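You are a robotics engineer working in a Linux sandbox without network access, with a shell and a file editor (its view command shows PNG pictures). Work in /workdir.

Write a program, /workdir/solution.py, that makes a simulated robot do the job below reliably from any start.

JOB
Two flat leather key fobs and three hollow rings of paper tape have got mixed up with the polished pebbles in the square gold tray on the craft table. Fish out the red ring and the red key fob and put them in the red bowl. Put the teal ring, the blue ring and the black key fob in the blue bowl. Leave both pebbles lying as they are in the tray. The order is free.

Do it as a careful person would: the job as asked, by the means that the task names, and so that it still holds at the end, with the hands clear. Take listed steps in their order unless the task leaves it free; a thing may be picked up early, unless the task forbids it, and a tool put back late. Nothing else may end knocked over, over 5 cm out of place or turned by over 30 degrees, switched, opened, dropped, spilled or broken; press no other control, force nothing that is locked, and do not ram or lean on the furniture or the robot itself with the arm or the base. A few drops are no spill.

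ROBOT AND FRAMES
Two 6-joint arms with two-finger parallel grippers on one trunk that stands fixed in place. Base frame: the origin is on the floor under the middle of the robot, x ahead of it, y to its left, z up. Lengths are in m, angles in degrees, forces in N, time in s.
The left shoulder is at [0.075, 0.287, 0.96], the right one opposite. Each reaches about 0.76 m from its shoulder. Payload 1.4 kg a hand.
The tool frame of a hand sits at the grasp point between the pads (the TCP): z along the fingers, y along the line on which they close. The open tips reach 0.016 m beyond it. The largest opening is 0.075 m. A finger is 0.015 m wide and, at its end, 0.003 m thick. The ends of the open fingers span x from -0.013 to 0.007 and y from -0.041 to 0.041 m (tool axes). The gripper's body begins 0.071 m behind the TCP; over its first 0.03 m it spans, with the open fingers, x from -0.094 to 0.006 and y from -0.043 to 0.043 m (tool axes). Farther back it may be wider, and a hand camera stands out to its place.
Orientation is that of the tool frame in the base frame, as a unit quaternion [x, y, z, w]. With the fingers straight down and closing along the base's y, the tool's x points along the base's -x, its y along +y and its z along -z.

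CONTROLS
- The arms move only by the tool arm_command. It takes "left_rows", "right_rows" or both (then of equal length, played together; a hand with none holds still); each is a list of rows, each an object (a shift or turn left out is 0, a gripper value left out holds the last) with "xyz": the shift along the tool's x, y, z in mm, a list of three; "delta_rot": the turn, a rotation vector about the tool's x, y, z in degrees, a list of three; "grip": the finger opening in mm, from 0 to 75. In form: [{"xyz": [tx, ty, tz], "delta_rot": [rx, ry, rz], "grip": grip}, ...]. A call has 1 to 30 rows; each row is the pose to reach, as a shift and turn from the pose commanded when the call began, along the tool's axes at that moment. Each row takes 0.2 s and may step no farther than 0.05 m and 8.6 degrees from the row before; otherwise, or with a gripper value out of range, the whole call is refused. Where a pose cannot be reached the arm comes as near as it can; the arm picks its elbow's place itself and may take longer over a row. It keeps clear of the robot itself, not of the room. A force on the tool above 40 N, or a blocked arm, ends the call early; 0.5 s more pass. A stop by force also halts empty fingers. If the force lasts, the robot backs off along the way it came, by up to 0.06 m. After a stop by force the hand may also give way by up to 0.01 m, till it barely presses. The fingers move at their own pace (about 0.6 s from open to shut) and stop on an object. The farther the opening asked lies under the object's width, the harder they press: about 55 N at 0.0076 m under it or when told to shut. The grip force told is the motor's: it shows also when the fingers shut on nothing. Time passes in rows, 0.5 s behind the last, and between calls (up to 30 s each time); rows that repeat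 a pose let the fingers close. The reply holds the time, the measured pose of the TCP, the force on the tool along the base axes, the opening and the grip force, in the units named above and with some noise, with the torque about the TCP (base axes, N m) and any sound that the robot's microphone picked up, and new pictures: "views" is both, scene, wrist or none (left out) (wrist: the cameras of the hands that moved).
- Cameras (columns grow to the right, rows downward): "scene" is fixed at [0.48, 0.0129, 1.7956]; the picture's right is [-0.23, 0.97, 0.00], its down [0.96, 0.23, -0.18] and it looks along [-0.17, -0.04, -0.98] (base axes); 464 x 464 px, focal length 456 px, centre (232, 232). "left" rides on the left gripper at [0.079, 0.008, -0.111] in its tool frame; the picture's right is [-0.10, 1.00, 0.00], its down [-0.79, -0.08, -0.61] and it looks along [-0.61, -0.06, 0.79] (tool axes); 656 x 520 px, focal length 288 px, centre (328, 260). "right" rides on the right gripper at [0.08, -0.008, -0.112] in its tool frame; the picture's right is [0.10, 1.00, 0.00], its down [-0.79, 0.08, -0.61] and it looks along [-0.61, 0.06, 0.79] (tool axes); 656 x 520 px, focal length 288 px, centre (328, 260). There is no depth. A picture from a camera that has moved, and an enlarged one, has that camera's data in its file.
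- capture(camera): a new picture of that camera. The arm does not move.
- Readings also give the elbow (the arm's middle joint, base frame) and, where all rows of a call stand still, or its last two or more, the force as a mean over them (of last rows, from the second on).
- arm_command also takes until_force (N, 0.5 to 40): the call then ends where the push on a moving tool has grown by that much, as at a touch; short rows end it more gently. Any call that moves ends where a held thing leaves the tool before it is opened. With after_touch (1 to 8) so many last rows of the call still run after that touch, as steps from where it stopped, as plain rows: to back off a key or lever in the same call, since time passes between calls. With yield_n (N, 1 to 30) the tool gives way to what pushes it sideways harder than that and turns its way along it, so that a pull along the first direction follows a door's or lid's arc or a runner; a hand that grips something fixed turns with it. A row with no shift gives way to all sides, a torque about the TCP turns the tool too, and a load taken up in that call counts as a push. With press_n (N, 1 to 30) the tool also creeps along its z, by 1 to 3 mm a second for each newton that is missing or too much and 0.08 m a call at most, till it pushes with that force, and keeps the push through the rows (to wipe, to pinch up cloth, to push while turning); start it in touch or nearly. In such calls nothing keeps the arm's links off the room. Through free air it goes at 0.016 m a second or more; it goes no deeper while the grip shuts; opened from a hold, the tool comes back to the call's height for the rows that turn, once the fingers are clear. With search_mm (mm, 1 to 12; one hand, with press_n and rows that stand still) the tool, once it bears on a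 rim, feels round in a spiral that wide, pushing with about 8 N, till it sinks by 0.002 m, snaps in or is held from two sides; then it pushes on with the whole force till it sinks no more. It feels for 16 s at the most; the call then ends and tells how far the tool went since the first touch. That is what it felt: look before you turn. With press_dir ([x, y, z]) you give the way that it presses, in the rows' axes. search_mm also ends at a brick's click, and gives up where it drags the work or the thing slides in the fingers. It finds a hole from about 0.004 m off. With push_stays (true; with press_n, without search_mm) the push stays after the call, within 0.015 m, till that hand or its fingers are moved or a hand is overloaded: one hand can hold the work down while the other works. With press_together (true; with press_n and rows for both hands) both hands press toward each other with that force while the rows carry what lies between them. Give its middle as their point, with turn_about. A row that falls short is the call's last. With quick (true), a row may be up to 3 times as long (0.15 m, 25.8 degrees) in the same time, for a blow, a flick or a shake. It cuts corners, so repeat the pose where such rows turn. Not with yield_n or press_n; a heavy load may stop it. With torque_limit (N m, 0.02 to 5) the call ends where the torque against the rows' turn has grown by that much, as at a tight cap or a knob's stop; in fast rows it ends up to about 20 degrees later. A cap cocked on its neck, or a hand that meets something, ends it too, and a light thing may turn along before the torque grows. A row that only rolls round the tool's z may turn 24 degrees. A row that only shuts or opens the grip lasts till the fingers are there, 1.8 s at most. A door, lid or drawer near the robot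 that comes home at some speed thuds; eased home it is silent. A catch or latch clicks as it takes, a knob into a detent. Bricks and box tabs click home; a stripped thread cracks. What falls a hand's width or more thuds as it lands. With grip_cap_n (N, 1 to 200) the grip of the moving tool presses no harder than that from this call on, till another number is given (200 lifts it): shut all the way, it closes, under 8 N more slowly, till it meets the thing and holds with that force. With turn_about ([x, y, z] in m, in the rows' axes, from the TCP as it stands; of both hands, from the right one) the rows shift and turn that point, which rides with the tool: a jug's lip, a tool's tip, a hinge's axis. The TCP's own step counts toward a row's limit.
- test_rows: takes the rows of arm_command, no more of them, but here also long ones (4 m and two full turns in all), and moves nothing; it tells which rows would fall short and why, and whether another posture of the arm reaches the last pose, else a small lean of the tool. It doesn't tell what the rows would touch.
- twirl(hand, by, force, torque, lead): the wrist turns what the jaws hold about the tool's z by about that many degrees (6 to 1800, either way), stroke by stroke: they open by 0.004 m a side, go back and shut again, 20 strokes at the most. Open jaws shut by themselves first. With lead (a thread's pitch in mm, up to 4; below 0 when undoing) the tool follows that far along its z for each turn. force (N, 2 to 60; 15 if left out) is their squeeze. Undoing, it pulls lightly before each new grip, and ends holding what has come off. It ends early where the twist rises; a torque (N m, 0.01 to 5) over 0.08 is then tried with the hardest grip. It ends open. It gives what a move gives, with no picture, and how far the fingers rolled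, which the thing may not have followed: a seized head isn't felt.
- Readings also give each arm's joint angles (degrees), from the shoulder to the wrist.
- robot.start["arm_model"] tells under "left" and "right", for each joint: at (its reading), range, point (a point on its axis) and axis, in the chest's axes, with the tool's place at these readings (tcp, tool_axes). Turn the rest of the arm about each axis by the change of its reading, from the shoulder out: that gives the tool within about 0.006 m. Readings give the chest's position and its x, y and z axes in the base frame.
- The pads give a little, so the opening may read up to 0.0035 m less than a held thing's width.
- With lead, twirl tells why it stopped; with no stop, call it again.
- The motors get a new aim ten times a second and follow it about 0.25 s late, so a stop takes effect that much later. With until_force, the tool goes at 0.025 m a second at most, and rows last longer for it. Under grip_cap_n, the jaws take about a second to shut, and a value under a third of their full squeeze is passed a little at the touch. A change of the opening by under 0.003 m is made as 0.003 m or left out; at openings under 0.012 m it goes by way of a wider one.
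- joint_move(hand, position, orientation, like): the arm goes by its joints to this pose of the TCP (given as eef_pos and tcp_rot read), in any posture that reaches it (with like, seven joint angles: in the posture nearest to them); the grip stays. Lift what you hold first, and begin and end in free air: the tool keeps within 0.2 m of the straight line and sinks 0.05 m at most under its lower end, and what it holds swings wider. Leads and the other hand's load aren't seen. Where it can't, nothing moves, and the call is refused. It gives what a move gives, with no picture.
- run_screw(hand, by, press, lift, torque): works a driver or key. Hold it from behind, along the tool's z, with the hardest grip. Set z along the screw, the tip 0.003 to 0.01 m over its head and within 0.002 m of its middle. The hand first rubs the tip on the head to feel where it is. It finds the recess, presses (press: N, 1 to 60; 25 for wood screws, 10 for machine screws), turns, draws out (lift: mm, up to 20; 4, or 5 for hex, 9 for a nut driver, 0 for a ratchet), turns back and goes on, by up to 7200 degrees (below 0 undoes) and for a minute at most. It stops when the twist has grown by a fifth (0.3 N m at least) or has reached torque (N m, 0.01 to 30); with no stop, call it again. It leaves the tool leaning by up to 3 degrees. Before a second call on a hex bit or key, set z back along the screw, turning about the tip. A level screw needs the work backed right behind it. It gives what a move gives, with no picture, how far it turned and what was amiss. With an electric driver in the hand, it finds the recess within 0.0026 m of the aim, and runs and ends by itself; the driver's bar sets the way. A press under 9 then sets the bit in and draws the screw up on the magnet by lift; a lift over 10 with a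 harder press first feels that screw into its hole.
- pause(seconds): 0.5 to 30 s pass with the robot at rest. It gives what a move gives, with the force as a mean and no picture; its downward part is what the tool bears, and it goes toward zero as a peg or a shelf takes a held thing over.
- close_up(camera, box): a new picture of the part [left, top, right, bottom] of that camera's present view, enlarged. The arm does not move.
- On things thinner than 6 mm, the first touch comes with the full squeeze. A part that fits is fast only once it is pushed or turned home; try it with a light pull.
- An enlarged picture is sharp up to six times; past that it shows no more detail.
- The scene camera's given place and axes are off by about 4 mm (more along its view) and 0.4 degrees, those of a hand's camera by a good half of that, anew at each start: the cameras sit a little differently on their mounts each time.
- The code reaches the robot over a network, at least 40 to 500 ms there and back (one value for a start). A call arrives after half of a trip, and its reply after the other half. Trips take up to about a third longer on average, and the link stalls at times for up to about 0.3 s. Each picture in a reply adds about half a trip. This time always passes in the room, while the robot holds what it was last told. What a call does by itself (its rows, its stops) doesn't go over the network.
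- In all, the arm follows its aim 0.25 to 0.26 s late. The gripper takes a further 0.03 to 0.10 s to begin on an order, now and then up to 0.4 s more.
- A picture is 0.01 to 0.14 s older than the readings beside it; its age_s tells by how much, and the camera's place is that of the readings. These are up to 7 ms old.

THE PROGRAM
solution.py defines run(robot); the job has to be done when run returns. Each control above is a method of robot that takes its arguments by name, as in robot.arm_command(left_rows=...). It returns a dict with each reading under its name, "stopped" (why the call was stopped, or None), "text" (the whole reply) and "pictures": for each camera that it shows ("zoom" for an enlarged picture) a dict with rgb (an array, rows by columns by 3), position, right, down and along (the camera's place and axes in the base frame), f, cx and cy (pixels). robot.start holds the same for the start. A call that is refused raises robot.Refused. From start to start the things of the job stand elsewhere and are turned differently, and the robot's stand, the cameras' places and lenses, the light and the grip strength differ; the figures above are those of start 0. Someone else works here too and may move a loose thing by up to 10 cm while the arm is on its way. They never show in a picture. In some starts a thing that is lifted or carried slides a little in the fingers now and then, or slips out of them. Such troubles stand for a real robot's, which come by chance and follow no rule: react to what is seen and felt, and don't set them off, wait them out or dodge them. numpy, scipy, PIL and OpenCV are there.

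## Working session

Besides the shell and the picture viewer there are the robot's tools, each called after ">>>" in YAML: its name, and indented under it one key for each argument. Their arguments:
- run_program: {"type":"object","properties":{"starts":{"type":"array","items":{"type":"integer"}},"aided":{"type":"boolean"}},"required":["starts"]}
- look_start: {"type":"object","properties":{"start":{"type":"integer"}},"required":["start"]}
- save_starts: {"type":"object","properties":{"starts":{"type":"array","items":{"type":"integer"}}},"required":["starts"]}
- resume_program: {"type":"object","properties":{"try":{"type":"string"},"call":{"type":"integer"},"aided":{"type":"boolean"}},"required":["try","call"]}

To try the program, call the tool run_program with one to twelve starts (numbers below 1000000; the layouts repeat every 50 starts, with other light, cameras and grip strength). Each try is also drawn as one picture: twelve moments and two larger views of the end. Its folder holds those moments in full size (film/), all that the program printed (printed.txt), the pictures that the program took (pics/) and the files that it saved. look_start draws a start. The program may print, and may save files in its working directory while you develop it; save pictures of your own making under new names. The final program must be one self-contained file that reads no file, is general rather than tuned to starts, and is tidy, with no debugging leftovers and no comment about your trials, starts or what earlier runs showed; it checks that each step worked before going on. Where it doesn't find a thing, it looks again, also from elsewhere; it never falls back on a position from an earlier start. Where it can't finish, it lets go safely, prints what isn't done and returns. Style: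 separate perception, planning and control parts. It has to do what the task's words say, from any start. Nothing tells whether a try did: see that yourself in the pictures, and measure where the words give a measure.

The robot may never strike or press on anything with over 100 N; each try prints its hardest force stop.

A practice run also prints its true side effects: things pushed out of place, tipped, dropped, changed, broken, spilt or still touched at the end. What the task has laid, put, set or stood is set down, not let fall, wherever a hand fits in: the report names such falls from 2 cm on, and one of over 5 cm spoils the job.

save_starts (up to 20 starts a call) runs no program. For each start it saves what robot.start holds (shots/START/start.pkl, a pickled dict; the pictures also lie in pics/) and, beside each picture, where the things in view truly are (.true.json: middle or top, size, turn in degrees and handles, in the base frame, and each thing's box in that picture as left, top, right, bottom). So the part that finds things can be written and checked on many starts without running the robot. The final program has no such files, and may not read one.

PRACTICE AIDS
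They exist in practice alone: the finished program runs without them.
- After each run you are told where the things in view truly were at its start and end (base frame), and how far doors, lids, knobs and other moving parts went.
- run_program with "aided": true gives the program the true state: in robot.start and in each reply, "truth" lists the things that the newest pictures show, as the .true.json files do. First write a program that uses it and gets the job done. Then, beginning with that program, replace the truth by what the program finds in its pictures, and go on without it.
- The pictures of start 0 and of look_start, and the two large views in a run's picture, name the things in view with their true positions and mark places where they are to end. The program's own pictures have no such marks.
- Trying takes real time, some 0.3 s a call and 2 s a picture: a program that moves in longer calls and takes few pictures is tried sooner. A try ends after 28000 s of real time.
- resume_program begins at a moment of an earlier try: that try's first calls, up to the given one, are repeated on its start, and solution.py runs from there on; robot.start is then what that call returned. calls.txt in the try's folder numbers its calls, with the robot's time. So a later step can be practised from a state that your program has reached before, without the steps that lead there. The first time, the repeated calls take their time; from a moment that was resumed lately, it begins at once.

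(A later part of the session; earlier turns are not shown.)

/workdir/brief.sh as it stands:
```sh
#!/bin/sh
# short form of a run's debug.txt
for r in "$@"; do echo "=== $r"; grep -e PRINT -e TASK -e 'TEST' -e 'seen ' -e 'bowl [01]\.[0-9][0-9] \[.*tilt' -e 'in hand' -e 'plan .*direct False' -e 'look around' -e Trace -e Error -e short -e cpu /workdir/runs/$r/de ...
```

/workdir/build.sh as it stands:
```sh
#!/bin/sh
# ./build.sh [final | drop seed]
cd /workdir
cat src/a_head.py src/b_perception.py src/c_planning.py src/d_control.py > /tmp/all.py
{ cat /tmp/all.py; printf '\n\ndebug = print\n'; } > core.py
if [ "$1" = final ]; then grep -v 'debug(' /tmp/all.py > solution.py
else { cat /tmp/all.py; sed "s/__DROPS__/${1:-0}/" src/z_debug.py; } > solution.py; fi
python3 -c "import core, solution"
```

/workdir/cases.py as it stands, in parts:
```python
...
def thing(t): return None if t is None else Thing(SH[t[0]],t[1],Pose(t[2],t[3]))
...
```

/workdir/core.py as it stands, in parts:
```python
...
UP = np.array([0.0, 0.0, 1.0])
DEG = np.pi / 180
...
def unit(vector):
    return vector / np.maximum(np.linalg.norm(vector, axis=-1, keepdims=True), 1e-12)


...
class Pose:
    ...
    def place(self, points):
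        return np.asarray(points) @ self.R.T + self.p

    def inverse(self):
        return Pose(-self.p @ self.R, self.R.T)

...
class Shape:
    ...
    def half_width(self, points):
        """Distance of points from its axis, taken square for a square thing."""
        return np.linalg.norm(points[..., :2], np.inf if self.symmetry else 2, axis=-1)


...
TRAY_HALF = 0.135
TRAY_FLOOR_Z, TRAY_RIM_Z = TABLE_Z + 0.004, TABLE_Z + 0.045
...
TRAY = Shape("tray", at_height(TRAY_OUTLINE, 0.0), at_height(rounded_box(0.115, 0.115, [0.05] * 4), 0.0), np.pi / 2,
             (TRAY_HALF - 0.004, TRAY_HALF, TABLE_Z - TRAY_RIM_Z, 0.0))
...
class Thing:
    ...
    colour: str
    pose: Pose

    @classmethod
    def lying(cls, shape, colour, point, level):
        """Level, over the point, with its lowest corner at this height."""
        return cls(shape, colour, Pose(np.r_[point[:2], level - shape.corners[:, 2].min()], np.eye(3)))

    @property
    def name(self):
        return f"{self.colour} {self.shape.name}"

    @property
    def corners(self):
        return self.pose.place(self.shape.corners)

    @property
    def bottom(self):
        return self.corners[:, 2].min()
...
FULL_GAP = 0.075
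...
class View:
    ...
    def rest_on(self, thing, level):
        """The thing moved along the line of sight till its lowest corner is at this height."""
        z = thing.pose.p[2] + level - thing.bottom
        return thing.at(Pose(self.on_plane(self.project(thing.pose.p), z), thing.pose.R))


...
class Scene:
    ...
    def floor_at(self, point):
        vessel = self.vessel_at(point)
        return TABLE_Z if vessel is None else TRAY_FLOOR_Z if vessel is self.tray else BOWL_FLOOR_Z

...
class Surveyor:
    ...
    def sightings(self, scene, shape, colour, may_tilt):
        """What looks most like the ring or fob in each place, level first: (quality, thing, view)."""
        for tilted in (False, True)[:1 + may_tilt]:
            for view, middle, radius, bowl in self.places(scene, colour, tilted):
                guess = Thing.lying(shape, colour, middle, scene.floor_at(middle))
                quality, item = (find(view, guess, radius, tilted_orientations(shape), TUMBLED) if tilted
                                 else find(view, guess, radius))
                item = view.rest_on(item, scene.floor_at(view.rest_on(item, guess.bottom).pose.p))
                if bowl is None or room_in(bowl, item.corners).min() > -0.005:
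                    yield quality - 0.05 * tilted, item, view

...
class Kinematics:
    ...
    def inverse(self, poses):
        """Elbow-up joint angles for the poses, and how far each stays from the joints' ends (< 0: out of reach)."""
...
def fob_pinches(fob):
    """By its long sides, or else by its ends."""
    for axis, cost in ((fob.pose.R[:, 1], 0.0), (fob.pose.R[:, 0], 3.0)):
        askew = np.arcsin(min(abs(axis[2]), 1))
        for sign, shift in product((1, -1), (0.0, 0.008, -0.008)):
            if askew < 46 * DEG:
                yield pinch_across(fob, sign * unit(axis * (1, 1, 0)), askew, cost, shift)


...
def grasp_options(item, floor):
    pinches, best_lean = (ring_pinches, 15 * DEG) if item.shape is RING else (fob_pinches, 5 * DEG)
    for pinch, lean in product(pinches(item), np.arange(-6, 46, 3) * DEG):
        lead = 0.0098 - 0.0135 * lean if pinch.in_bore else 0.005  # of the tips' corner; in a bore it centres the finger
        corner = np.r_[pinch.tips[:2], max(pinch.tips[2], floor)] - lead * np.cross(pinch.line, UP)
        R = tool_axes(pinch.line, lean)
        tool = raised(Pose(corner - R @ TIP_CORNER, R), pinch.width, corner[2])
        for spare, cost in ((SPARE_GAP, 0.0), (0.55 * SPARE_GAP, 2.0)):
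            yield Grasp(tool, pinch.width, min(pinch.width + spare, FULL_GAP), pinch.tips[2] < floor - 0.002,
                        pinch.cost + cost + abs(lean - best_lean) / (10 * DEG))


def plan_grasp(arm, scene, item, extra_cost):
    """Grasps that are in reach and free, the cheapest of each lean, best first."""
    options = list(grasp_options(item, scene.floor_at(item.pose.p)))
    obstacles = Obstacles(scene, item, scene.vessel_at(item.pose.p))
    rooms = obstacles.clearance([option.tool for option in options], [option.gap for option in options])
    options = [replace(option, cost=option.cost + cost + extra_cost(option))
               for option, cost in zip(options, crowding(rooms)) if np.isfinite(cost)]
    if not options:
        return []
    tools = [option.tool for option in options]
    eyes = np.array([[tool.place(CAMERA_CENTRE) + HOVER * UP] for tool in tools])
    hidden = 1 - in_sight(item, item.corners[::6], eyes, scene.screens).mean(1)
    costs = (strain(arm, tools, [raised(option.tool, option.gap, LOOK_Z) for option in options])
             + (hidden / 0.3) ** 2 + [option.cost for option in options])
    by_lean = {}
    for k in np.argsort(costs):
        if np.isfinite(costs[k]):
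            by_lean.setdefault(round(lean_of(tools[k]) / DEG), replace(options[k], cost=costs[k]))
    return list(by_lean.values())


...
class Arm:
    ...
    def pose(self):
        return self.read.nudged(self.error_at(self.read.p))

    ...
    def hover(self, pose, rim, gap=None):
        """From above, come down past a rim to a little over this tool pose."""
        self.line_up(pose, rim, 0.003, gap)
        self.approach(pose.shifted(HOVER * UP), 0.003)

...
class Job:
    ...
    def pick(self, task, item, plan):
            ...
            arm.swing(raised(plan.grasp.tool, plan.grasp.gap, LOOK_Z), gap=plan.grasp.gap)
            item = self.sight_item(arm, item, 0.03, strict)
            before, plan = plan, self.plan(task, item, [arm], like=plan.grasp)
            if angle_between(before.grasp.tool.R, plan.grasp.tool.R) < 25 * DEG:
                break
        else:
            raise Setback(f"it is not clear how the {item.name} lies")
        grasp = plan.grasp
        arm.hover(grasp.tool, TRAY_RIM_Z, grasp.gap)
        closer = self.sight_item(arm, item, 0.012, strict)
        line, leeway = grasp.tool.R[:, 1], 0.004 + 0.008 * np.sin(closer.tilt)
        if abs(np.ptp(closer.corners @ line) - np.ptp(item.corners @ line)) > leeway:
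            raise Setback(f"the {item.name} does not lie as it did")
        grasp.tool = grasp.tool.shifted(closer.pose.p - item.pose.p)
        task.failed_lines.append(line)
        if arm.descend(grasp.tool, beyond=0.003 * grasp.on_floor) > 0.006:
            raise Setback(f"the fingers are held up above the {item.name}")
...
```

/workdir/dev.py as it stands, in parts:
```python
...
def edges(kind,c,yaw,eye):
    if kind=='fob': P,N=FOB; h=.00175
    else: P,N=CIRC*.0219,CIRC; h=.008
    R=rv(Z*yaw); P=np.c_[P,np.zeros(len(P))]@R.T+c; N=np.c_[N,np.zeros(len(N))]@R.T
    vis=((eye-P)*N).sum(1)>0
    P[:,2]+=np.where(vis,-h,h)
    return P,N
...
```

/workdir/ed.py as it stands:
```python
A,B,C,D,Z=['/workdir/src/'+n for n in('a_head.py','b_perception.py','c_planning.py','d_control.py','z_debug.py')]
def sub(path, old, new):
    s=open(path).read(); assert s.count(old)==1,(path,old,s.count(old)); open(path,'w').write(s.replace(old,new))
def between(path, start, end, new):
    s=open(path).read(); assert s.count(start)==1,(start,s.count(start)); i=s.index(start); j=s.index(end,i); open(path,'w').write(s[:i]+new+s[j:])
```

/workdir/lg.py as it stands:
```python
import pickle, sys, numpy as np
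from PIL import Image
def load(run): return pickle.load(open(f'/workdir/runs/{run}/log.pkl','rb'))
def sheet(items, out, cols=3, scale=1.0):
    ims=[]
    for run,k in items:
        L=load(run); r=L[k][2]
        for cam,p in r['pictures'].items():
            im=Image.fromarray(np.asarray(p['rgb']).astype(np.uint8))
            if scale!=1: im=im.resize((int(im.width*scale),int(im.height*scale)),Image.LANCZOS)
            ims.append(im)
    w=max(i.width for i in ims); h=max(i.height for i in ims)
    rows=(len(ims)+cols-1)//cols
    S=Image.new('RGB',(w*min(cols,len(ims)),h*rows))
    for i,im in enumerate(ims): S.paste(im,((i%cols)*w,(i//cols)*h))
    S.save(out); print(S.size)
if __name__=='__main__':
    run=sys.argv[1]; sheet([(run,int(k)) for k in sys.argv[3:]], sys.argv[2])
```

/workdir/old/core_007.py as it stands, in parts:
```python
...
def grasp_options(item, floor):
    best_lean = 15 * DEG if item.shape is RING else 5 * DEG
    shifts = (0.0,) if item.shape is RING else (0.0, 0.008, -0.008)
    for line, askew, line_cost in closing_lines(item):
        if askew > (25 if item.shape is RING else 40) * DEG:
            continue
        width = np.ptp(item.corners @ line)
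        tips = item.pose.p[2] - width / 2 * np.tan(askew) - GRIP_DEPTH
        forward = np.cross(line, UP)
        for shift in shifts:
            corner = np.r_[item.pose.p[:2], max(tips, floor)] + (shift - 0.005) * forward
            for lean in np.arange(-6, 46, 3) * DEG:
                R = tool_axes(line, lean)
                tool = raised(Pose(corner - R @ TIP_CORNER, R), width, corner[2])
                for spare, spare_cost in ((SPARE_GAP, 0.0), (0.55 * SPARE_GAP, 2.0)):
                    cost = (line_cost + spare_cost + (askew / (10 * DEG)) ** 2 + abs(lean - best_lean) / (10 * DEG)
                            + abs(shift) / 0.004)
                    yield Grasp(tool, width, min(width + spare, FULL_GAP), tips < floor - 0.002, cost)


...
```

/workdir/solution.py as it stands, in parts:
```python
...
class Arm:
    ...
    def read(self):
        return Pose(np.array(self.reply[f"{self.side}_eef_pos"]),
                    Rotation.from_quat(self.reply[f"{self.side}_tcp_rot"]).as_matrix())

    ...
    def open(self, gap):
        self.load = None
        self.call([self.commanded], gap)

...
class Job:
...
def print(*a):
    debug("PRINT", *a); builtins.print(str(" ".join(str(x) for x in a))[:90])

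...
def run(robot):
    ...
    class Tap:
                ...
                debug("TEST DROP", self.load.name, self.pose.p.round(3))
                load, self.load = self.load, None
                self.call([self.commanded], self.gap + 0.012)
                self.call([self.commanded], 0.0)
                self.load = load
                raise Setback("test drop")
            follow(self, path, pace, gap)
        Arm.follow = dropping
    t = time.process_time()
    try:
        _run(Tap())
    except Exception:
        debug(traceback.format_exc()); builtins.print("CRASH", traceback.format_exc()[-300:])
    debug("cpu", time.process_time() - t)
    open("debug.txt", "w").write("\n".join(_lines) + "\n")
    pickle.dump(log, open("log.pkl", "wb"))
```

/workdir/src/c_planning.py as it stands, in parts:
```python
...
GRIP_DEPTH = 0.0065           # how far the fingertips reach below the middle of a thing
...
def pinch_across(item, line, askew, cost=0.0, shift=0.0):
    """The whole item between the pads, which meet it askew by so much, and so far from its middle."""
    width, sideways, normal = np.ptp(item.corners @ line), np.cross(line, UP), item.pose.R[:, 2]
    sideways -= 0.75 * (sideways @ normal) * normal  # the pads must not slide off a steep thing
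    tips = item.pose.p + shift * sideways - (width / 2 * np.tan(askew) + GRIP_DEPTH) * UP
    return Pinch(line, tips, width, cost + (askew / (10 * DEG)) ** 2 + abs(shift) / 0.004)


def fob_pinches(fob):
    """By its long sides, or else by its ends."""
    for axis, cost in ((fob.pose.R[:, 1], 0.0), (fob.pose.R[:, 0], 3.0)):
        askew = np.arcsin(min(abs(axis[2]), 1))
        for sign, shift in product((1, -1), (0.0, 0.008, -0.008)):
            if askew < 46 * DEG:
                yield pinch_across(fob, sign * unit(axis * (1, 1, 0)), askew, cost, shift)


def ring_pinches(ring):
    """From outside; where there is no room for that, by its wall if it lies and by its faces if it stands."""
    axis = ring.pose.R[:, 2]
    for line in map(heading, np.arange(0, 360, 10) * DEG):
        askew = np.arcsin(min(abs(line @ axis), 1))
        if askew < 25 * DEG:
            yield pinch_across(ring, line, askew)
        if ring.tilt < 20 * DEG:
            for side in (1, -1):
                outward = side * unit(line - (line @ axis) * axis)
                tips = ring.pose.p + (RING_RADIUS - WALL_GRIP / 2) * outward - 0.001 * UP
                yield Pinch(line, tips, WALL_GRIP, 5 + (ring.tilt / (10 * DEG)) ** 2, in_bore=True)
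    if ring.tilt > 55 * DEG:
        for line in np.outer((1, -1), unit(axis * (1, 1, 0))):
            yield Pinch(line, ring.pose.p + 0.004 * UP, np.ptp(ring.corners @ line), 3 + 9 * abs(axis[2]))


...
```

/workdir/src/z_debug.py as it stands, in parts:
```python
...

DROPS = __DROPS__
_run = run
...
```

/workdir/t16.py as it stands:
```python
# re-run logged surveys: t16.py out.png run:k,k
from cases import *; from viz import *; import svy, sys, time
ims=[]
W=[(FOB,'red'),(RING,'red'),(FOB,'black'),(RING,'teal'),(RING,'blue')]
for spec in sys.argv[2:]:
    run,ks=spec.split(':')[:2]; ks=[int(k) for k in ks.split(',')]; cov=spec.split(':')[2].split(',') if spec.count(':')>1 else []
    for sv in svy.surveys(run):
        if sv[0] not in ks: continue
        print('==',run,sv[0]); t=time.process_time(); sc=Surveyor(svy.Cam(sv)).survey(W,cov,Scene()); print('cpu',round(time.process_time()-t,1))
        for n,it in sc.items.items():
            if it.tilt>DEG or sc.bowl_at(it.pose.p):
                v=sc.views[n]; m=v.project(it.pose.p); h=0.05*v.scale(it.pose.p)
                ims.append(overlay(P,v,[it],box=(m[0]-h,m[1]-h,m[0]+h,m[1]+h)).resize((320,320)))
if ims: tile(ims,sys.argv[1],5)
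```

View /tmp/a.png

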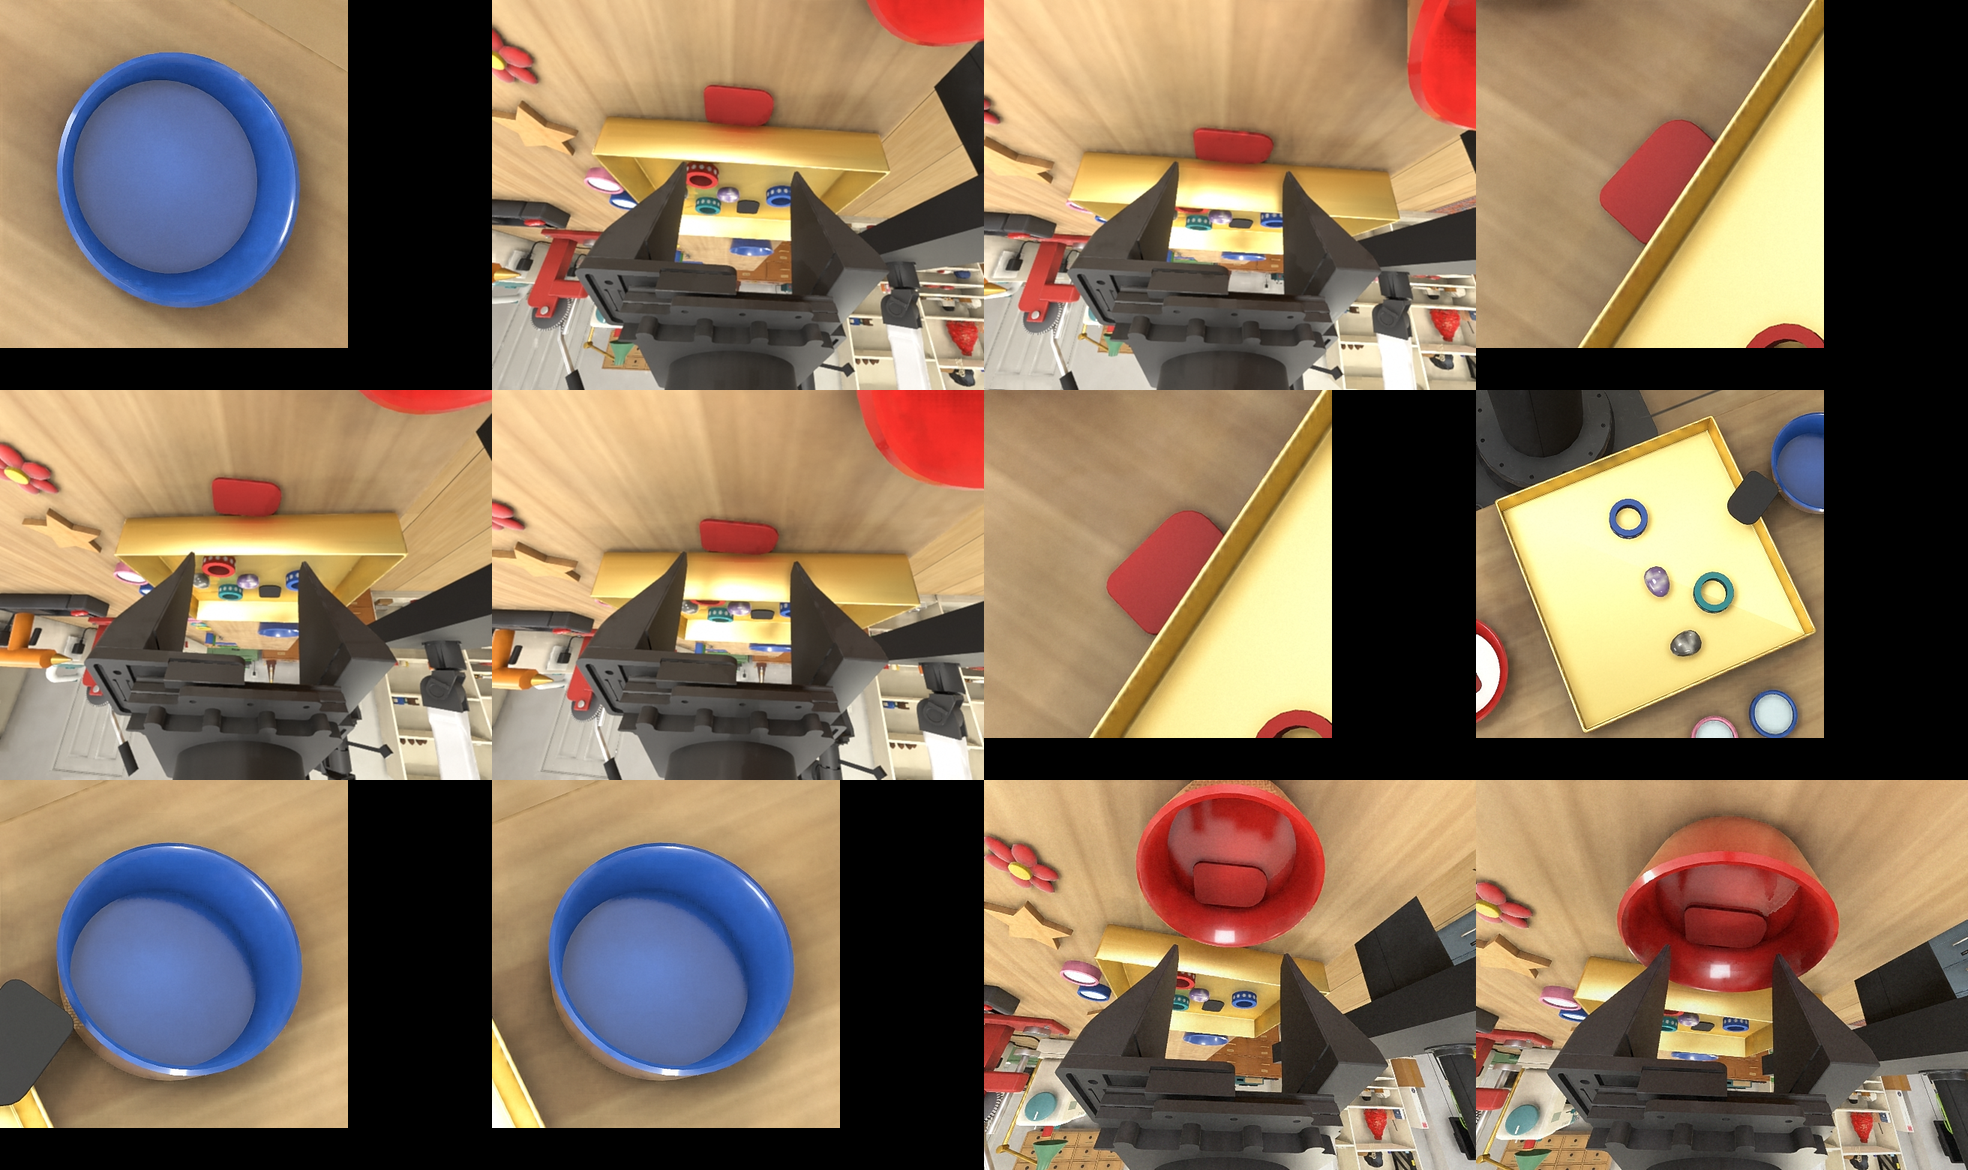

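```bash
cd /workdir && python3 - <<'E'
from ed import *
sub(C,'''    for axis, cost in ((fob.pose.R[:, 1], 0.0), (fob.pose.R[:, 0], 3.0)):
        askew = np.arcsin(min(abs(axis[2]), 1))
        for sign, shift in product((1, -1), (0.0, 0.008, -0.008)):
''','''    for axis, straight, cost in ((fob.pose.R[:, 1], 0.008, 0.0), (fob.pose.R[:, 0], 0.003, 3.0)):
        askew = np.arcsin(min(abs(axis[2]), 1))
        for sign, shift in product((1, -1), (0.0, straight, -straight)):
''')
sub(C,'''    """By its long sides, or else by its ends."""''','''    """By its long sides, or else by its ends, where they are straight."""''')
sub(C,'''        lead = 0.0098 - 0.0135 * lean if pinch.in_bore else 0.005  # of the tips' corner; in a bore it centres the finger
        corner = np.r_[pinch.tips[:2], max(pinch.tips[2], floor)] - lead * np.cross(pinch.line, UP)
''','''        on_floor = pinch.tips[2] < floor - 0.002
        # The tips' lowest corner is set off so that a finger is centred in a bore, or its touch on the thing.
        offset = 0.0098 - 0.0135 * lean if pinch.in_bore else 0.0015 / max(on_floor * np.tan(lean), 0.3)
        corner = np.r_[pinch.tips[:2], max(pinch.tips[2], floor)] - offset * np.cross(pinch.line, UP)
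''')
sub(C,'''min(pinch.width + spare, FULL_GAP), pinch.tips[2] < floor - 0.002,
''','''min(pinch.width + spare, FULL_GAP), on_floor,
''')
sub(C,'grasp_options(item, scene.floor_at(item.pose.p))','grasp_options(item, scene.level_under(item))')
sub(B,'''    @property
    def screens(self):
''','''    def level_under(self, item):
        """Height of what the item rests on: a floor, or the tray's rim if it lies level across the wall."""
        widths = TRAY.half_width(self.tray.pose.inverse().place(item.corners))
        across = item.tilt < 10 * DEG and widths.min() < TRAY_HALF - 0.012 and widths.max() > TRAY_HALF + 0.008
        return TRAY_RIM_Z if across else self.floor_at(item.pose.p)

    @property
    def screens(self):
''')
sub(B,'scene.floor_at(view.rest_on(item, guess.bottom).pose.p))','scene.level_under(view.rest_on(item, guess.bottom)))')
sub(D,'arm.hover(grasp.tool, TRAY_RIM_Z, grasp.gap)','arm.hover(grasp.tool, max(TRAY_RIM_Z, item.bottom + 0.012), grasp.gap)')
E
./build.sh 23; python3 t16.py /tmp/a.png 010_start17:178 2>&1 | tail -12; cat replay.py; cat cases.py; cat t20.py
```

```text
== 010_start17 178
  gold tray 0.97 [ 0.475 -0.006  0.845]
  red bowl 1.00 [ 0.497 -0.247  0.841]
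  blue bowl 1.00 [0.439 0.224 0.841]
  red ring 0.90 [ 0.49  -0.25   0.818] tilt 13
  teal ring 0.90 [0.525 0.049 0.812] tilt 0
  blue ring 0.94 [ 0.409 -0.006  0.812] tilt 0
  red key fob 0.94 [ 0.496 -0.248  0.807] tilt 0
  black key fob 0.98 [0.449 0.127 0.847] tilt 0
  pebbles [array([ 0.489, -0.004]), array([ 0.565, -0.001])]
cpu 3.0
# replays a logged run with the code that made it, and collects the hand-camera cases
import sys, pickle, importlib.util, numpy as np
from lg import load
def module(path):
    spec=importlib.util.spec_from_file_location('m',path); m=importlib.util.module_from_spec(spec); sys.modules['m']=m; spec.loader.exec_module(m); return m
class Done(BaseException): pass
class Fake:
    Refused=KeyError
    def __init__(s,L): s.L=L; s.start=L[0][2]; s.k=0
    def __getattr__(s,name):
        def call(**kw):
            s.k+=1
            if s.k>=len(s.L) or s.L[s.k][0]!=name: raise Done()
            return s.L[s.k][2]
        return call
def plain(t): return None if t is None else (t.shape.name,t.colour,t.pose.p,t.pose.R)
def collect(run):
    import os; os.makedirs('/tmp/replay',exist_ok=True); os.chdir('/tmp/replay')
    P=module(f'/workdir/runs/{run}/solution.py'); L=load(run); F=Fake(L); cases=[]
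    look=P.Arm.look; init=P.Job.__init__; jobs=[]
    def keep(s,r): jobs.append(s); init(s,r)
    P.Job.__init__=keep
    def hook(arm):
        before=arm.load
        v=look(arm)
        sc=jobs[0].scene
        cases.append(dict(run=run,k=F.k,side=arm.side,gap=arm.gap,read=(arm.read.p,arm.read.R),tool=(arm.pose.p,arm.pose.R),pose=(v.pose.p,v.pose.R),focal=v.focal,centre=v.centre,
            clear=v.clear.astype(np.uint8),rgb=v.rgb.astype(np.uint8),bare=arm.camera_view().clear.astype(np.uint8),load_before=plain(before),load=plain(arm.load),bowls=[plain(b) for b in sc.bowls.values()],items=[plain(b) for b in sc.items.values()],tray=plain(sc.tray),first=not arm.sightings,pebbles=sc.pebbles))
        return v
    P.Arm.look=hook
    try: P.run(F)
    except Done: print('diverged at',F.k,'of',len(L))
    pickle.dump(cases,open(f'/workdir/runs/{run}/cases.pkl','wb')); print(run,len(cases))
if __name__=='__main__':
    collect(sys.argv[1])
import pickle, numpy as np, core as P
from core import *
np.set_printoptions(suppress=True, linewidth=220, precision=3)
SH={s.name:s for s in (FOB,RING,BOWL,TRAY)}
def thing(t): return None if t is None else Thing(SH[t[0]],t[1],Pose(t[2],t[3]))
class C: pass
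def cases(*runs):
    for run in runs:
        for d in pickle.load(open(f'/workdir/runs/{run}/cases.pkl','rb')):
            c=C(); c.__dict__.update(d)
            c.view=View(d['rgb'].astype(np.float32),Pose(*d['pose']),d['focal'],d['centre'],d['clear'].astype(np.float32))
            c.tool=Pose(*d['tool']); c.read=Pose(*d['read'])
            c.hand=replace(c.view,pose=c.tool.inverse()@c.view.pose,clear=d['bare'].astype(np.float32))
            c.load=thing(d['load']); c.load_before=thing(d['load_before']); c.bowls=[thing(b) for b in d['bowls']]; c.items=[thing(b) for b in d['items']]; c.tray=thing(d['tray'])
            yield c
# planner coverage for things lying anywhere in the tray
from cases import *; import svy, sys, time
from lg import load
P.debug=lambda *a:None
run=sys.argv[1]; N=int(sys.argv[2]); rng=np.random.default_rng(1)
sv=svy.surveys(run)[0]; cam=svy.Cam(sv); job=Job(cam); job.survey(job.tasks); base=job.scene; print('tray',base.tray.pose.p)
for task in job.tasks:
    bad=[];costs=[];t=time.process_time(); kinds=0; det=0
    home=base.items[task.name]
    earlier=[k.name for k in job.tasks[:job.tasks.index(task)]]
    while len(costs)+len(bad)<N:
        sc=Scene(base.tray,dict(base.bowls),{n:i for n,i in base.items.items() if n not in earlier},pebbles=base.pebbles); job.scene=sc
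        d=rng.uniform(-.1,.1,2)
        if np.linalg.norm(d)>0.1: continue
        it=home.at(Pose(home.pose.p+np.r_[d,0],turn(rng.uniform(0,6.3)*UP)))
        if Obstacles(sc,it,sc.tray).distance(it.corners).min()<-0.001 or Obstacles(sc,it,sc.tray).distance(it.pose.p[None]).min()<0.012: continue
        sc.items[it.name]=it
        arms=sorted(job.arms,key=lambda a:apart(a.kinematics.shoulder,sc.bowls[task.bowl].pose.p))
        try:
            pl=job.plan(task,it,arms); costs.append(pl.cost); kinds+=pl.grasp.width<0.02; det+=not pl.direct
        except Setback: bad.append((*(it.pose.p-sc.tray.pose.p)[:2].round(3),round(np.degrees(np.arctan2(it.pose.R[1,0],it.pose.R[0,0]))%180)))
    print(task.name,'none',len(bad),'wall',kinds,'detour',det,'cost',np.quantile(costs,[.5,.9,1]).round(1),'cpu',round((time.process_time()-t)/N,1),[tuple(float(x) for x in b) for b in bad],flush=True)
```

```bash
cd /workdir && sed -n 170,182p runs/010_start17/calls.txt | cut -c1-140; sed -n 28,36p runs/010_start15/calls.txt | cut -c1-140; sed -n 28,34p runs/009_start12/calls.txt | cut -c1-140
python3 - <<'E'
from ed import *
sub(Z,'''    t = time.process_time()
''','''    if RESUME:
        Tap.start = pickle.load(open(f"/workdir/runs/{RESUME}/log.pkl", "rb"))[0][2] if False else pickle.loads(base64.b64decode(RESUME))
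        log[0] = ("start", {}, Tap.start)
        init = Job.__init__
        def resumed(self, r):
            init(self, r)
            for arm in self.arms:
                arm.reply = robot.start
                arm.commanded = arm.read
        Job.__init__ = resumed
    t = time.process_time()
''')
sub(Z,'pickle.load(open(f"/workdir/runs/{RESUME}/log.pkl", "rb"))[0][2] if False else ','')
sub(Z,'DROPS = __DROPS__','import base64\nDROPS = __DROPS__\nRESUME = ""')
E
cat > resume.py <<'E'
# python3 resume.py run : puts that run's start into the dev build, for resume_program
import sys, base64, pickle
from lg import load
s=open('solution.py').read().replace('RESUME = ""','RESUME = "'+base64.b64encode(pickle.dumps(load(sys.argv[1])[0][2])).decode()+'"')
open('solution.py','w').write(s); print(len(s))
E
./build.sh 0; python3 resume.py 010_start17
```

```text
170 250.5 s arm_command
171 252.3 s arm_command
172 253.1 s arm_command
173 256.7 s arm_command
174 258.1 s arm_command
175 259.1 s arm_command
176 260.2 s arm_command
177 264.3 s arm_command
178 264.4 s capture
179 264.8 s close_up
180 265.1 s close_up
181 265.3 s close_up
182 267.4 s capture
28 43.7 s arm_command
29 45.1 s arm_command
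30 46.1 s arm_command
31 47.1 s arm_command
32 51.4 s arm_command
33 51.5 s capture
34 51.9 s close_up
35 52.2 s close_up
36 52.5 s close_up
28 43.7 s arm_command
29 44.8 s arm_command
30 48.7 s arm_command
31 48.9 s capture
32 49.5 s close_up
33 49.9 s close_up
34 50.4 s close_up
3676749
```

>>> resume_program:
  try: "010_start17"
  call: 177

```text
start 17: the program ran to its end; ended at 551 s after 199 calls; force stops 0; side effects: leather key fob was let fall 5 cm into its place; picture: runs/011_start17/film.png
truly, at the start (base frame, m): paper tape roll middle [0.525, -0.05, 0.812], turned 90.0 degrees; cat bowl middle [0.498, -0.242, 0.82], turned -34.0 degrees; paper tape roll middle [0.525, 0.055, 0.812], turned 90.0 degrees; cat bowl middle [0.441, 0.23, 0.82], turned -22.0 degrees; paper tape roll middle [0.41, 0.0, 0.812], turned 90.0 degrees; leather key fob middle [0.455, 0.065, 0.806], turned -180.0 degrees; leather key fob middle [0.455, -0.065, 0.806], turned -180.0 degrees; gold tray middle [0.475, 0.0, 0.822], turned 90.0 degrees; polished pebble middle [0.49, 0.002, 0.813], turned -180.0 degrees; polished pebble middle [0.565, 0.003, 0.813], turned 90.0 degrees; badge blank middle [0.68, 0.32, 0.802], turned 90.0 degrees; badge blank middle [0.68, 0.38, 0.802], turned 90.0 degrees
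truly, at the end (base frame, m): paper tape roll middle [0.498, -0.24, 0.816], turned 19.0 degrees; cat bowl middle [0.498, -0.241, 0.82], turned -34.0 degrees; paper tape roll middle [0.467, 0.226, 0.816], turned 108.0 degrees; cat bowl middle [0.441, 0.231, 0.82], turned -22.0 degrees; paper tape roll middle [0.418, 0.235, 0.816], turned 115.0 degrees; leather key fob middle [0.439, 0.232, 0.807], turned -100.0 degrees; leather key fob middle [0.497, -0.24, 0.807], turned 99.0 degrees
Setback: stopped in row 6 (right hand): the held thing left the tool; the commanded pose i
Done: all five things were set down and seen in their bowls.
```

```bash
cd /workdir && ./brief.sh 011_start17; grep -n -e TASK -e 'plan ' -e PRINT -e TEST -e released -e 'gap .* force' -e 'key fob [01]\.' -e 'red ring [01]' runs/011_start17/debug.txt | cut -c1-150 | head -60
```

```text
=== 011_start17

TASK red key fob 0 | s0.71 b0.96 s0.64 b0.92 <    short: stopped in row 6 (right hand): the held thing left the tool; the commanded pose is now the measured> <PRINT Setback: stopped in row 6 (right hand): the held thing left the tool; the commanded pose is now the meas>
TASK red key fob 0 | s0.73 b0.91 s0.70 b0.92 h0.82 b0.93 h0.76 b0.84
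TASK red ring 0 | s0.99 s0.99 h1.00 b0.94 h1.00 b0.92
TASK black key fob 1 | s1.00 s1.00 h0.89 b1.00 h1.00 b1.00
TASK teal ring 1 | s0.99 s0.99 h0.94 b1.00 h0.90 b0.98
TASK blue ring 1 | s0.99 s0.99 h0.94 b0.96 h0.63 b0.93 <PRINT Done: all five things were set down and seen in their bowls.> <cpu 49.856113>
8:  red ring 0.89 [ 0.4901 -0.2498  0.8177] tilt 13
11:  red key fob 0.97 [ 0.496  -0.2485  0.8068] tilt 0
12:  black key fob 0.95 [0.4489 0.1269 0.8468] tilt 0
14:TASK red key fob 0
15:    plan right direct True lean 6 closing [-0.16  0.99] width 0.040 gap 0.058 cost 2.4 of 5.0
20:    plan right direct True lean 6 closing [-0.16  0.99] width 0.040 gap 0.058 cost 2.4 of 5.0
40:    gap 0.0418 force 7.2 at [1.  0.2 1.7]
44:PRINT Setback: stopped in row 6 (right hand): the held thing left the tool; the commanded pose is now the measured one
54:  red ring 0.93 [ 0.4861 -0.2484  0.813 ] tilt 0
57:  red key fob 1.00 [ 0.4961 -0.247   0.8068] tilt 0
58:  black key fob 0.98 [0.4489 0.1268 0.8468] tilt 0
60:TASK red key fob 0
61:    plan right direct True lean 6 closing [-0.16  0.99] width 0.040 gap 0.058 cost 3.5 of 5.8
66:    plan right direct True lean 6 closing [-0.16  0.99] width 0.040 gap 0.058 cost 3.5 of 5.8
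81:    gap 0.0403 force 7.0 at [-1.2 -0.3  1. ]
106:    released at [ 0.4996 -0.2468  0.8292] bottom 0.8268 gap 0.0407
117:  red ring 0.92 [ 0.4895 -0.2493  0.813 ] tilt 0
120:  red key fob 0.95 [ 0.4961 -0.2463  0.8068] tilt 0
121:  black key fob 0.95 [0.4489 0.1268 0.8468] tilt 0
123:TASK red ring 0
124:    plan right direct True lean 15 closing [-0.17  0.98] width 0.044 gap 0.062 cost 0.4 of 0.6
129:    plan right direct True lean 15 closing [-0.17  0.98] width 0.044 gap 0.062 cost 0.0 of 0.2
145:    gap 0.0414 force 10.7 at [-0.4  0.1  0.9]
174:    released at [ 0.4971 -0.247   0.8167] bottom 0.8085 gap 0.0414
186:  red ring 0.89 [ 0.4966 -0.2471  0.813 ] tilt 0
189:  red key fob 0.98 [ 0.496  -0.2464  0.8068] tilt 0
190:  black key fob 0.98 [0.4489 0.1268 0.8468] tilt 0
192:TASK black key fob 1
193:    plan left direct True lean 6 closing [0.86 0.5 ] width 0.040 gap 0.058 cost 11.4 of 11.4
198:    plan left direct True lean 6 closing [0.86 0.5 ] width 0.040 gap 0.058 cost 11.3 of 11.3
212:    gap 0.0396 force 7.2 at [ 0.5 -2.   5.7]
238:    released at [0.4384 0.2242 0.8132] bottom 0.8102 gap 0.0396
250:  red ring 0.90 [ 0.4966 -0.2471  0.813 ] tilt 0
253:  red key fob 0.98 [ 0.496  -0.2464  0.8068] tilt 0
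254:  black key fob 0.98 [0.4376 0.2261 0.8068] tilt 0
256:TASK teal ring 1
257:    plan left direct True lean 24 closing [0.5  0.87] width 0.044 gap 0.062 cost 0.9 of 1.3
262:    plan left direct True lean 24 closing [0.5  0.87] width 0.044 gap 0.062 cost 0.9 of 1.3
276:    gap 0.0418 force 11.6 at [ 0.7 -0.3  1.7]
304:    released at [0.4654 0.2193 0.8166] bottom 0.8084 gap 0.0418
316:  red ring 0.90 [ 0.4966 -0.2471  0.813 ] tilt 0
319:  red key fob 0.98 [ 0.496  -0.2464  0.8068] tilt 0
320:  black key fob 0.83 [0.4376 0.226  0.8068] tilt 0
322:TASK blue ring 1
323:    plan left direct True lean 12 closing [0.64 0.77] width 0.044 gap 0.062 cost 0.3 of 1.0
328:    plan left direct True lean 12 closing [0.64 0.77] width 0.044 gap 0.062 cost 0.3 of 1.0
342:    gap 0.0433 force 7.5 at [ 1.7 -1.2  0.7]
366:    released at [0.4153 0.2288 0.8182] bottom 0.8075 gap 0.0429
378:  red ring 0.92 [ 0.4966 -0.2471  0.813 ] tilt 0
381:  red key fob 0.98 [ 0.496  -0.2464  0.8068] tilt 0
382:  black key fob 0.49 [0.4556 0.2217 0.8068] tilt 0
384:PRINT Done: all five things were set down and seen in their bowls.
```

```bash
cd /workdir && ./build.sh 0; python3 resume.py 010_start15; python3 - <<'E'
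s=open('/workdir/solution.py').read()
s=s.replace("            init(self, r)\n","            init(self, r)\n            self.tasks = self.tasks[:1]\n")
open('/workdir/solution.py','w').write(s)
E
```

```text
3676741
```

>>> resume_program:
  try: "010_start15"
  call: 32

```text
start 15: the program ran to its end; ended at 102 s after 41 calls; force stops 0; side effects: none; picture: runs/012_start15/film.png
truly, at the start (base frame, m): paper tape roll middle [0.525, 0.0, 0.812], turned 90.0 degrees; cat bowl middle [0.391, -0.246, 0.82], turned -6.0 degrees; paper tape roll middle [0.525, 0.105, 0.812], turned 90.0 degrees; cat bowl middle [0.426, 0.344, 0.82], turned 103.0 degrees; paper tape roll middle [0.41, 0.05, 0.812], turned 90.0 degrees; leather key fob middle [0.455, 0.115, 0.806], turned -180.0 degrees; leather key fob middle [0.455, -0.015, 0.806], turned -180.0 degrees; leather key fob middle [0.68, -0.23, 0.802], turned 90.0 degrees; gold tray middle [0.475, 0.05, 0.822], turned 90.0 degrees; felt flower middle [0.66, -0.14, 0.804], turned 90.0 degrees; polished pebble middle [0.49, 0.052, 0.813], turned 180.0 degrees; leftover yarn ball middle [0.66, -0.48, 0.825], turned 90.0 degrees; polished pebble middle [0.565, 0.053, 0.813], turned 90.0 degrees; wooden star plaque middle [0.686, -0.06, 0.804], turned 90.0 degrees; settled paint bottle middle [0.78, -0.44, 0.847], turned 90.0 degrees; resin pendant mould middle [0.67, 0.04, 0.808], turned 90.0 degrees
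truly, at the end (base frame, m): paper tape roll middle [0.525, 0.0, 0.812], turned 90.0 degrees; cat bowl middle [0.391, -0.246, 0.82], turned -6.0 degrees; paper tape roll middle [0.525, 0.105, 0.812], turned 90.0 degrees; cat bowl middle [0.426, 0.344, 0.82], turned 103.0 degrees; paper tape roll middle [0.41, 0.05, 0.812], turned 90.0 degrees; leather key fob middle [0.455, 0.115, 0.806], turned 180.0 degrees; leather key fob middle [0.392, -0.246, 0.807], turned 10.0 degrees
Done: all five things were set down and seen in their bowls.
```

```bash
cd /workdir && ./build.sh 0; python3 resume.py 009_start12; python3 - <<'E'
s=open('/workdir/solution.py').read()
s=s.replace("            init(self, r)\n","            init(self, r)\n            self.tasks = self.tasks[:1]\n")
open('/workdir/solution.py','w').write(s)
E
```

```text
3676749
```

>>> resume_program:
  try: "009_start12"
  call: 30

```text
start 12: the program ran to its end; ended at 208 s after 80 calls; force stops 0; side effects: none; picture: runs/013_start12/film.png
truly, at the start (base frame, m): paper tape roll middle [0.525, 0.0, 0.812], turned 90.0 degrees; cat bowl middle [0.542, -0.211, 0.82], turned -6.0 degrees; paper tape roll middle [0.525, 0.105, 0.812], turned 90.0 degrees; cat bowl middle [0.398, 0.281, 0.82], turned 109.0 degrees; paper tape roll middle [0.41, 0.05, 0.812], turned 90.0 degrees; leather key fob middle [0.455, 0.115, 0.806], turned -180.0 degrees; leather key fob middle [0.455, -0.015, 0.806], turned -180.0 degrees; gold tray middle [0.475, 0.05, 0.822], turned 90.0 degrees; polished pebble middle [0.49, 0.052, 0.813], turned 180.0 degrees; polished pebble middle [0.565, 0.053, 0.813], turned 90.0 degrees
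truly, at the end (base frame, m): paper tape roll middle [0.526, 0.002, 0.812], turned 90.0 degrees; cat bowl middle [0.527, -0.279, 0.82], turned -4.0 degrees; paper tape roll middle [0.525, 0.107, 0.812], turned 90.0 degrees; cat bowl middle [0.398, 0.281, 0.82], turned 109.0 degrees; paper tape roll middle [0.411, 0.051, 0.812], turned 90.0 degrees; leather key fob middle [0.455, 0.116, 0.806], turned -180.0 degrees; leather key fob middle [0.525, -0.282, 0.807], turned -37.0 degrees
Setback: the red key fob is not where it was
Setback: the fingers are held up above the red key fob
Setback: the fingers are held up above the red key fob
Done: all five things were set down and seen in their bowls.
```

```bash
cd /workdir && for r in 012_start15 013_start12; do grep -e TASK -e 'plan ' -e PRINT -e TEST -e released -e 'gap .* force' -e 'key fob [01]\.' -e 'tray' -e down -e 'in hand' runs/$r/debug.txt | cut -c1-150 | head -60; done
```

```text
  gold tray 1.00 [0.4731 0.0452 0.845 ]
  red key fob 1.00 [ 0.4792 -0.109   0.8018] tilt 0
TASK red key fob 1
    plan right direct True lean 33 closing [-1.    0.03] width 0.060 gap 0.075 cost 8.6 of 11.4
    plan right direct True lean 33 closing [-1.    0.04] width 0.060 gap 0.075 cost 8.4 of 11.2
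      down [  1.5  -1.4 -27.1] [ 0.3 -0.1  0.2] lag -7.4 of 13.9 F [-1.7, -0.7, 1.2]
      down [ -0.5   0.3 -17.2] [ 0.2 -0.1  0.3] lag -7.5 of 13.9 F [-0.3, 1.1, 1.4]
      down [-0.3  0.2 -6.5] [ 0.1 -0.2  0.2] lag -6.8 of 13.9 F [0.3, -1.2, 1.7]
      down [ 0.8  0.1 -3.4] [-0.   0.  -0.2] lag -5.7 of 13.9 F [1.1, 1.2, 1.0]
      down [ 0.3  0.2 -0.5] [-0.2  0.1  0. ] lag -9.2 of 13.9 F [0.1, 0.1, 3.5]
      down [ 0.3  0.2 -0.2] [-0.2  0.1  0. ] lag -12.3 of 13.9 F [-0.6, 0.0, 5.3]
      down [ 0.3  0.2 -0.1] [-0.2  0.1  0. ] lag -13.8 of 13.9 F [-1.2, 0.5, 4.9]
    gap 0.0595 force 7.9 at [ 2.7 -0.6  0.4]
    in hand 1.00 [ 1.4 -0.4  0.1 -0.1  9.7  0.3] gap 0.0595
    in hand 1.00 [ 0.  -0.1 -0.2 -0.1 -0.  -0.1] gap 0.0595
      down [  0.5  -0.5 -24.4] [-0.1 -0.   0. ] lag -4.0 of 9.9 F [0.2, 0.9, 2.5]
      down [ -0.3  -0.6 -15.3] [-0.1 -0.3  0.1] lag -4.9 of 9.9 F [0.1, 0.2, 0.6]
      down [-0.3 -0.  -5.3] [ 0.  -0.2  0.1] lag -4.2 of 9.9 F [0.5, 0.1, 1.3]
      down [-0.1  0.4 -2.3] [-0.1 -0.   0.2] lag -3.2 of 9.9 F [-0.5, 1.3, 1.5]
      down [-0.8  0.1  0.8] [-0.   0.1  0.2] lag -3.5 of 9.9 F [1.2, 0.9, 1.8]
    released at [ 0.3902 -0.2481  0.8114] bottom 0.8043 gap 0.0595
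  gold tray 1.00 [0.473 0.045 0.845]
  red key fob 0.98 [ 0.39   -0.2479  0.8068] tilt 0
PRINT Done: all five things were set down and seen in their bowls.
  gold tray 1.00 [0.47   0.0483 0.845 ]
  red key fob 0.95 [ 0.5265 -0.0954  0.825 ] tilt 79
TASK red key fob 1
    plan right direct True lean -0 closing [ 1.   -0.02] width 0.063 gap 0.075 cost 15.7 of 26.1
PRINT Setback: the red key fob is not where it was
  gold tray 0.98 [0.47   0.0484 0.845 ]
  red key fob 0.95 [ 0.5258 -0.096   0.8196] tilt 73
TASK red key fob 2
    plan right direct True lean 36 closing [-1.  0.] width 0.060 gap 0.075 cost 13.1 of 20.8
    plan right direct True lean 36 closing [-1.    0.02] width 0.060 gap 0.075 cost 14.1 of 21.9
      down [  1.5  -0.7 -26. ] [-0.1 -0.4  0.1] lag -7.3 of 15.3 F [2.4, -0.5, 3.2]
      down [ -1.4  -0.4 -24.7] [-0.3  0.   0.2] lag -16.0 of 15.3 F [2.4, -0.1, 4.2]
PRINT Setback: the fingers are held up above the red key fob
  gold tray 1.00 [0.4705 0.0488 0.845 ]
  red key fob 0.95 [ 0.5258 -0.0957  0.8197] tilt 72
TASK red key fob 3
    plan right direct True lean 36 closing [-1.  0.] width 0.060 gap 0.075 cost 15.4 of 23.1
    plan right direct True lean 36 closing [-1.    0.02] width 0.060 gap 0.075 cost 16.1 of 23.9
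      down [ -1.1  -0.4 -29.1] [-0.5  0.4  0.1] lag 4.1 of 15.3 F [5.5, 1.3, -0.3]
      down [  0.1  -0.9 -24.8] [-0.4  0.3 -0.1] lag -1.6 of 15.3 F [-5.7, -2.5, 1.1]
      down [ -3.6  -2.4 -24.2] [-0.7  1.3 -0.1] lag -11.0 of 15.3 F [-7.0, -2.2, 2.8]
      down [ -3.7  -2.2 -23.7] [-0.6  1.2 -0.1] lag -20.5 of 15.3 F [-2.2, -1.9, 4.2]
PRINT Setback: the fingers are held up above the red key fob
  gold tray 1.00 [0.4708 0.0491 0.845 ]
  red key fob 0.95 [ 0.5258 -0.0955  0.8197] tilt 72
TASK red key fob 4
    plan right direct True lean 36 closing [-1. -0.] width 0.060 gap 0.075 cost 17.8 of 25.4
    plan right direct True lean 36 closing [-1.    0.02] width 0.060 gap 0.075 cost 18.5 of 26.2
      down [ -0.7   0.6 -27.3] [-0.2  0.2  0.1] lag -5.1 of 15.3 F [0.8, -0.9, 1.0]
      down [  0.4   0.2 -17.8] [-0.2  0.2  0.1] lag -5.6 of 15.3 F [-1.2, -1.7, 2.2]
      down [-1.6 -0.8 -9.9] [-0.1  0.2  0. ] lag -7.7 of 15.3 F [-1.5, -2.8, 2.2]
      down [ 2.   0.4 -1.9] [ 0.  -0.3  0.2] lag -3.6 of 15.3 F [-5.9, -1.1, 0.4]
      down [ 2.1  0.2 -1.4] [ 0.  -0.5  0.1] lag -5.0 of 15.3 F [-4.2, -0.9, 1.9]
      down [ 2.4  0.3 -0.3] [ 0.1 -0.6  0.1] lag -5.2 of 15.3 F [-5.8, -1.5, 0.7]
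    gap 0.0598 force 7.3 at [1.6 0.2 0.5]
    in hand 0.68 [ 2.4  0.5 -1.1 -0.2 11.8 -0.1] gap 0.0595
    in hand 1.00 [-0.2 -0.2  2.1  0.5 -1.1 -0.3] gap 0.0595
      down [ -0.1  -0.3 -17.1] [ 0.2 -0.4 -0.4] lag -0.9 of 14.1 F [2.6, 0.2, 1.5]
      down [ 2.8  1.5 -3. ] [ 0.  -1.  -0.1] lag 3.2 of 14.1 F [5.3, 0.2, 0.3]
      down [ 2.5  1.5 -2.6] [ 0.2 -0.9 -0. ] lag -0.4 of 14.1 F [8.1, -0.3, 1.9]
      down [ 1.9  2.1 -1.2] [ 0.1 -0.5 -0. ] lag -2.6 of 14.1 F [9.3, 0.7, 2.2]
      down [1.9 2.4 0.2] [ 0.1 -0.3 -0. ] lag -3.4 of 14.1 F [8.2, -0.1, 3.2]
    released at [ 0.5172 -0.2865  0.8154] bottom 0.8047 gap 0.0595
  gold tray 0.98 [0.4708 0.0501 0.845 ]
  red key fob 1.00 [ 0.5175 -0.2873  0.8068] tilt 0
PRINT Done: all five things were set down and seen in their bowls.
```

```bash
cd /workdir && python3 - <<'E'
from ed import *
sub(C,'''    width, sideways, normal = np.ptp(item.corners @ line), np.cross(line, UP), item.pose.R[:, 2]
    sideways -= 0.75 * (sideways @ normal) * normal  # the pads must not slide off a steep thing
    tips = item.pose.p + shift * sideways - (width / 2 * np.tan(askew) + GRIP_DEPTH) * UP
''','''    width = np.ptp(item.corners @ line)
    tips = item.pose.p + shift * np.cross(line, UP) - (width / 2 * np.tan(askew) + GRIP_DEPTH) * UP
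''')
between(C,'def fob_pinches(fob):','def ring_pinches(ring):','''def fob_pinches(fob):
    """By its long sides or else by its ends, never so far off its middle that the pads miss the straight edges."""
    for axis, play, cost in ((fob.pose.R[:, 1], 0.003 + 0.005 * np.cos(fob.tilt) ** 2, 0.0),
                             (fob.pose.R[:, 0], 0.003, 3.0)):
        askew = np.arcsin(min(abs(axis[2]), 1))
        for sign, shift in product((1, -1), (0.0, play, -play)):
            if askew < 46 * DEG:
                yield pinch_across(fob, sign * unit(axis * (1, 1, 0)), askew, cost, shift)


''')
E
grep -n -A22 '^def pinch_across' src/c_planning.py; ./build.sh 0; ls shots | tr '\n' ' '; ls; cat ed.py
```

```text
167:def pinch_across(item, line, askew, cost=0.0, shift=0.0):
168-    """The whole item between the pads, which meet it askew by so much, and so far from its middle."""
169-    width = np.ptp(item.corners @ line)
170-    tips = item.pose.p + shift * np.cross(line, UP) - (width / 2 * np.tan(askew) + GRIP_DEPTH) * UP
171-    return Pinch(line, tips, width, cost + (askew / (10 * DEG)) ** 2 + abs(shift) / 0.004)
172-
173-
174-def fob_pinches(fob):
175-    """By its long sides or else by its ends, never so far off its middle that the pads miss the straight edges."""
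176-    for axis, play, cost in ((fob.pose.R[:, 1], 0.003 + 0.005 * np.cos(fob.tilt) ** 2, 0.0),
177-                             (fob.pose.R[:, 0], 0.003, 3.0)):
178-        askew = np.arcsin(min(abs(axis[2]), 1))
179-        for sign, shift in product((1, -1), (0.0, play, -play)):
180-            if askew < 46 * DEG:
181-                yield pinch_across(fob, sign * unit(axis * (1, 1, 0)), askew, cost, shift)
182-
183-
184-def ring_pinches(ring):
185-    """From outside; where there is no room for that, by its wall if it lies and by its faces if it stands."""
186-    axis = ring.pose.R[:, 2]
187-    for line in map(heading, np.arange(0, 360, 10) * DEG):
188-        askew = np.arcsin(min(abs(line @ axis), 1))
189-        if askew < 25 * DEG:
0 1 10 11 12 13 14 15 16 17 18 19 2 3 4 5 6 7 8 9 base_x.py
brief.sh
build.sh
cases.py
colstat.py
core.py
dev.py
ed.py
errs.pkl
errs.py
fingerfit.py
jtrace.py
kin.py
lg.py
old
perc.py
pics
replay.py
resume.py
runs
shape1.py
shape2.py
shots
solution.py
src
start0
svy.py
t1.py
t10.py
t11.py
t12.py
t13.py
t14.py
t15.py
t16.py
t17.py
t18.py
t19.py
t2.py
t20.py
t21.py
t3.py
t4.py
t5.py
t6.py
t7.py
t8.py
t9.py
trace.py
view
viz.py
A,B,C,D,Z=['/workdir/src/'+n for n in('a_head.py','b_perception.py','c_planning.py','d_control.py','z_debug.py')]
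def sub(path, old, new):
    s=open(path).read(); assert s.count(old)==1,(path,old,s.count(old)); open(path,'w').write(s.replace(old,new))
def between(path, start, end, new):
    s=open(path).read(); assert s.count(start)==1,(start,s.count(start)); i=s.index(start); j=s.index(end,i); open(path,'w').write(s[:i]+new+s[j:])
```

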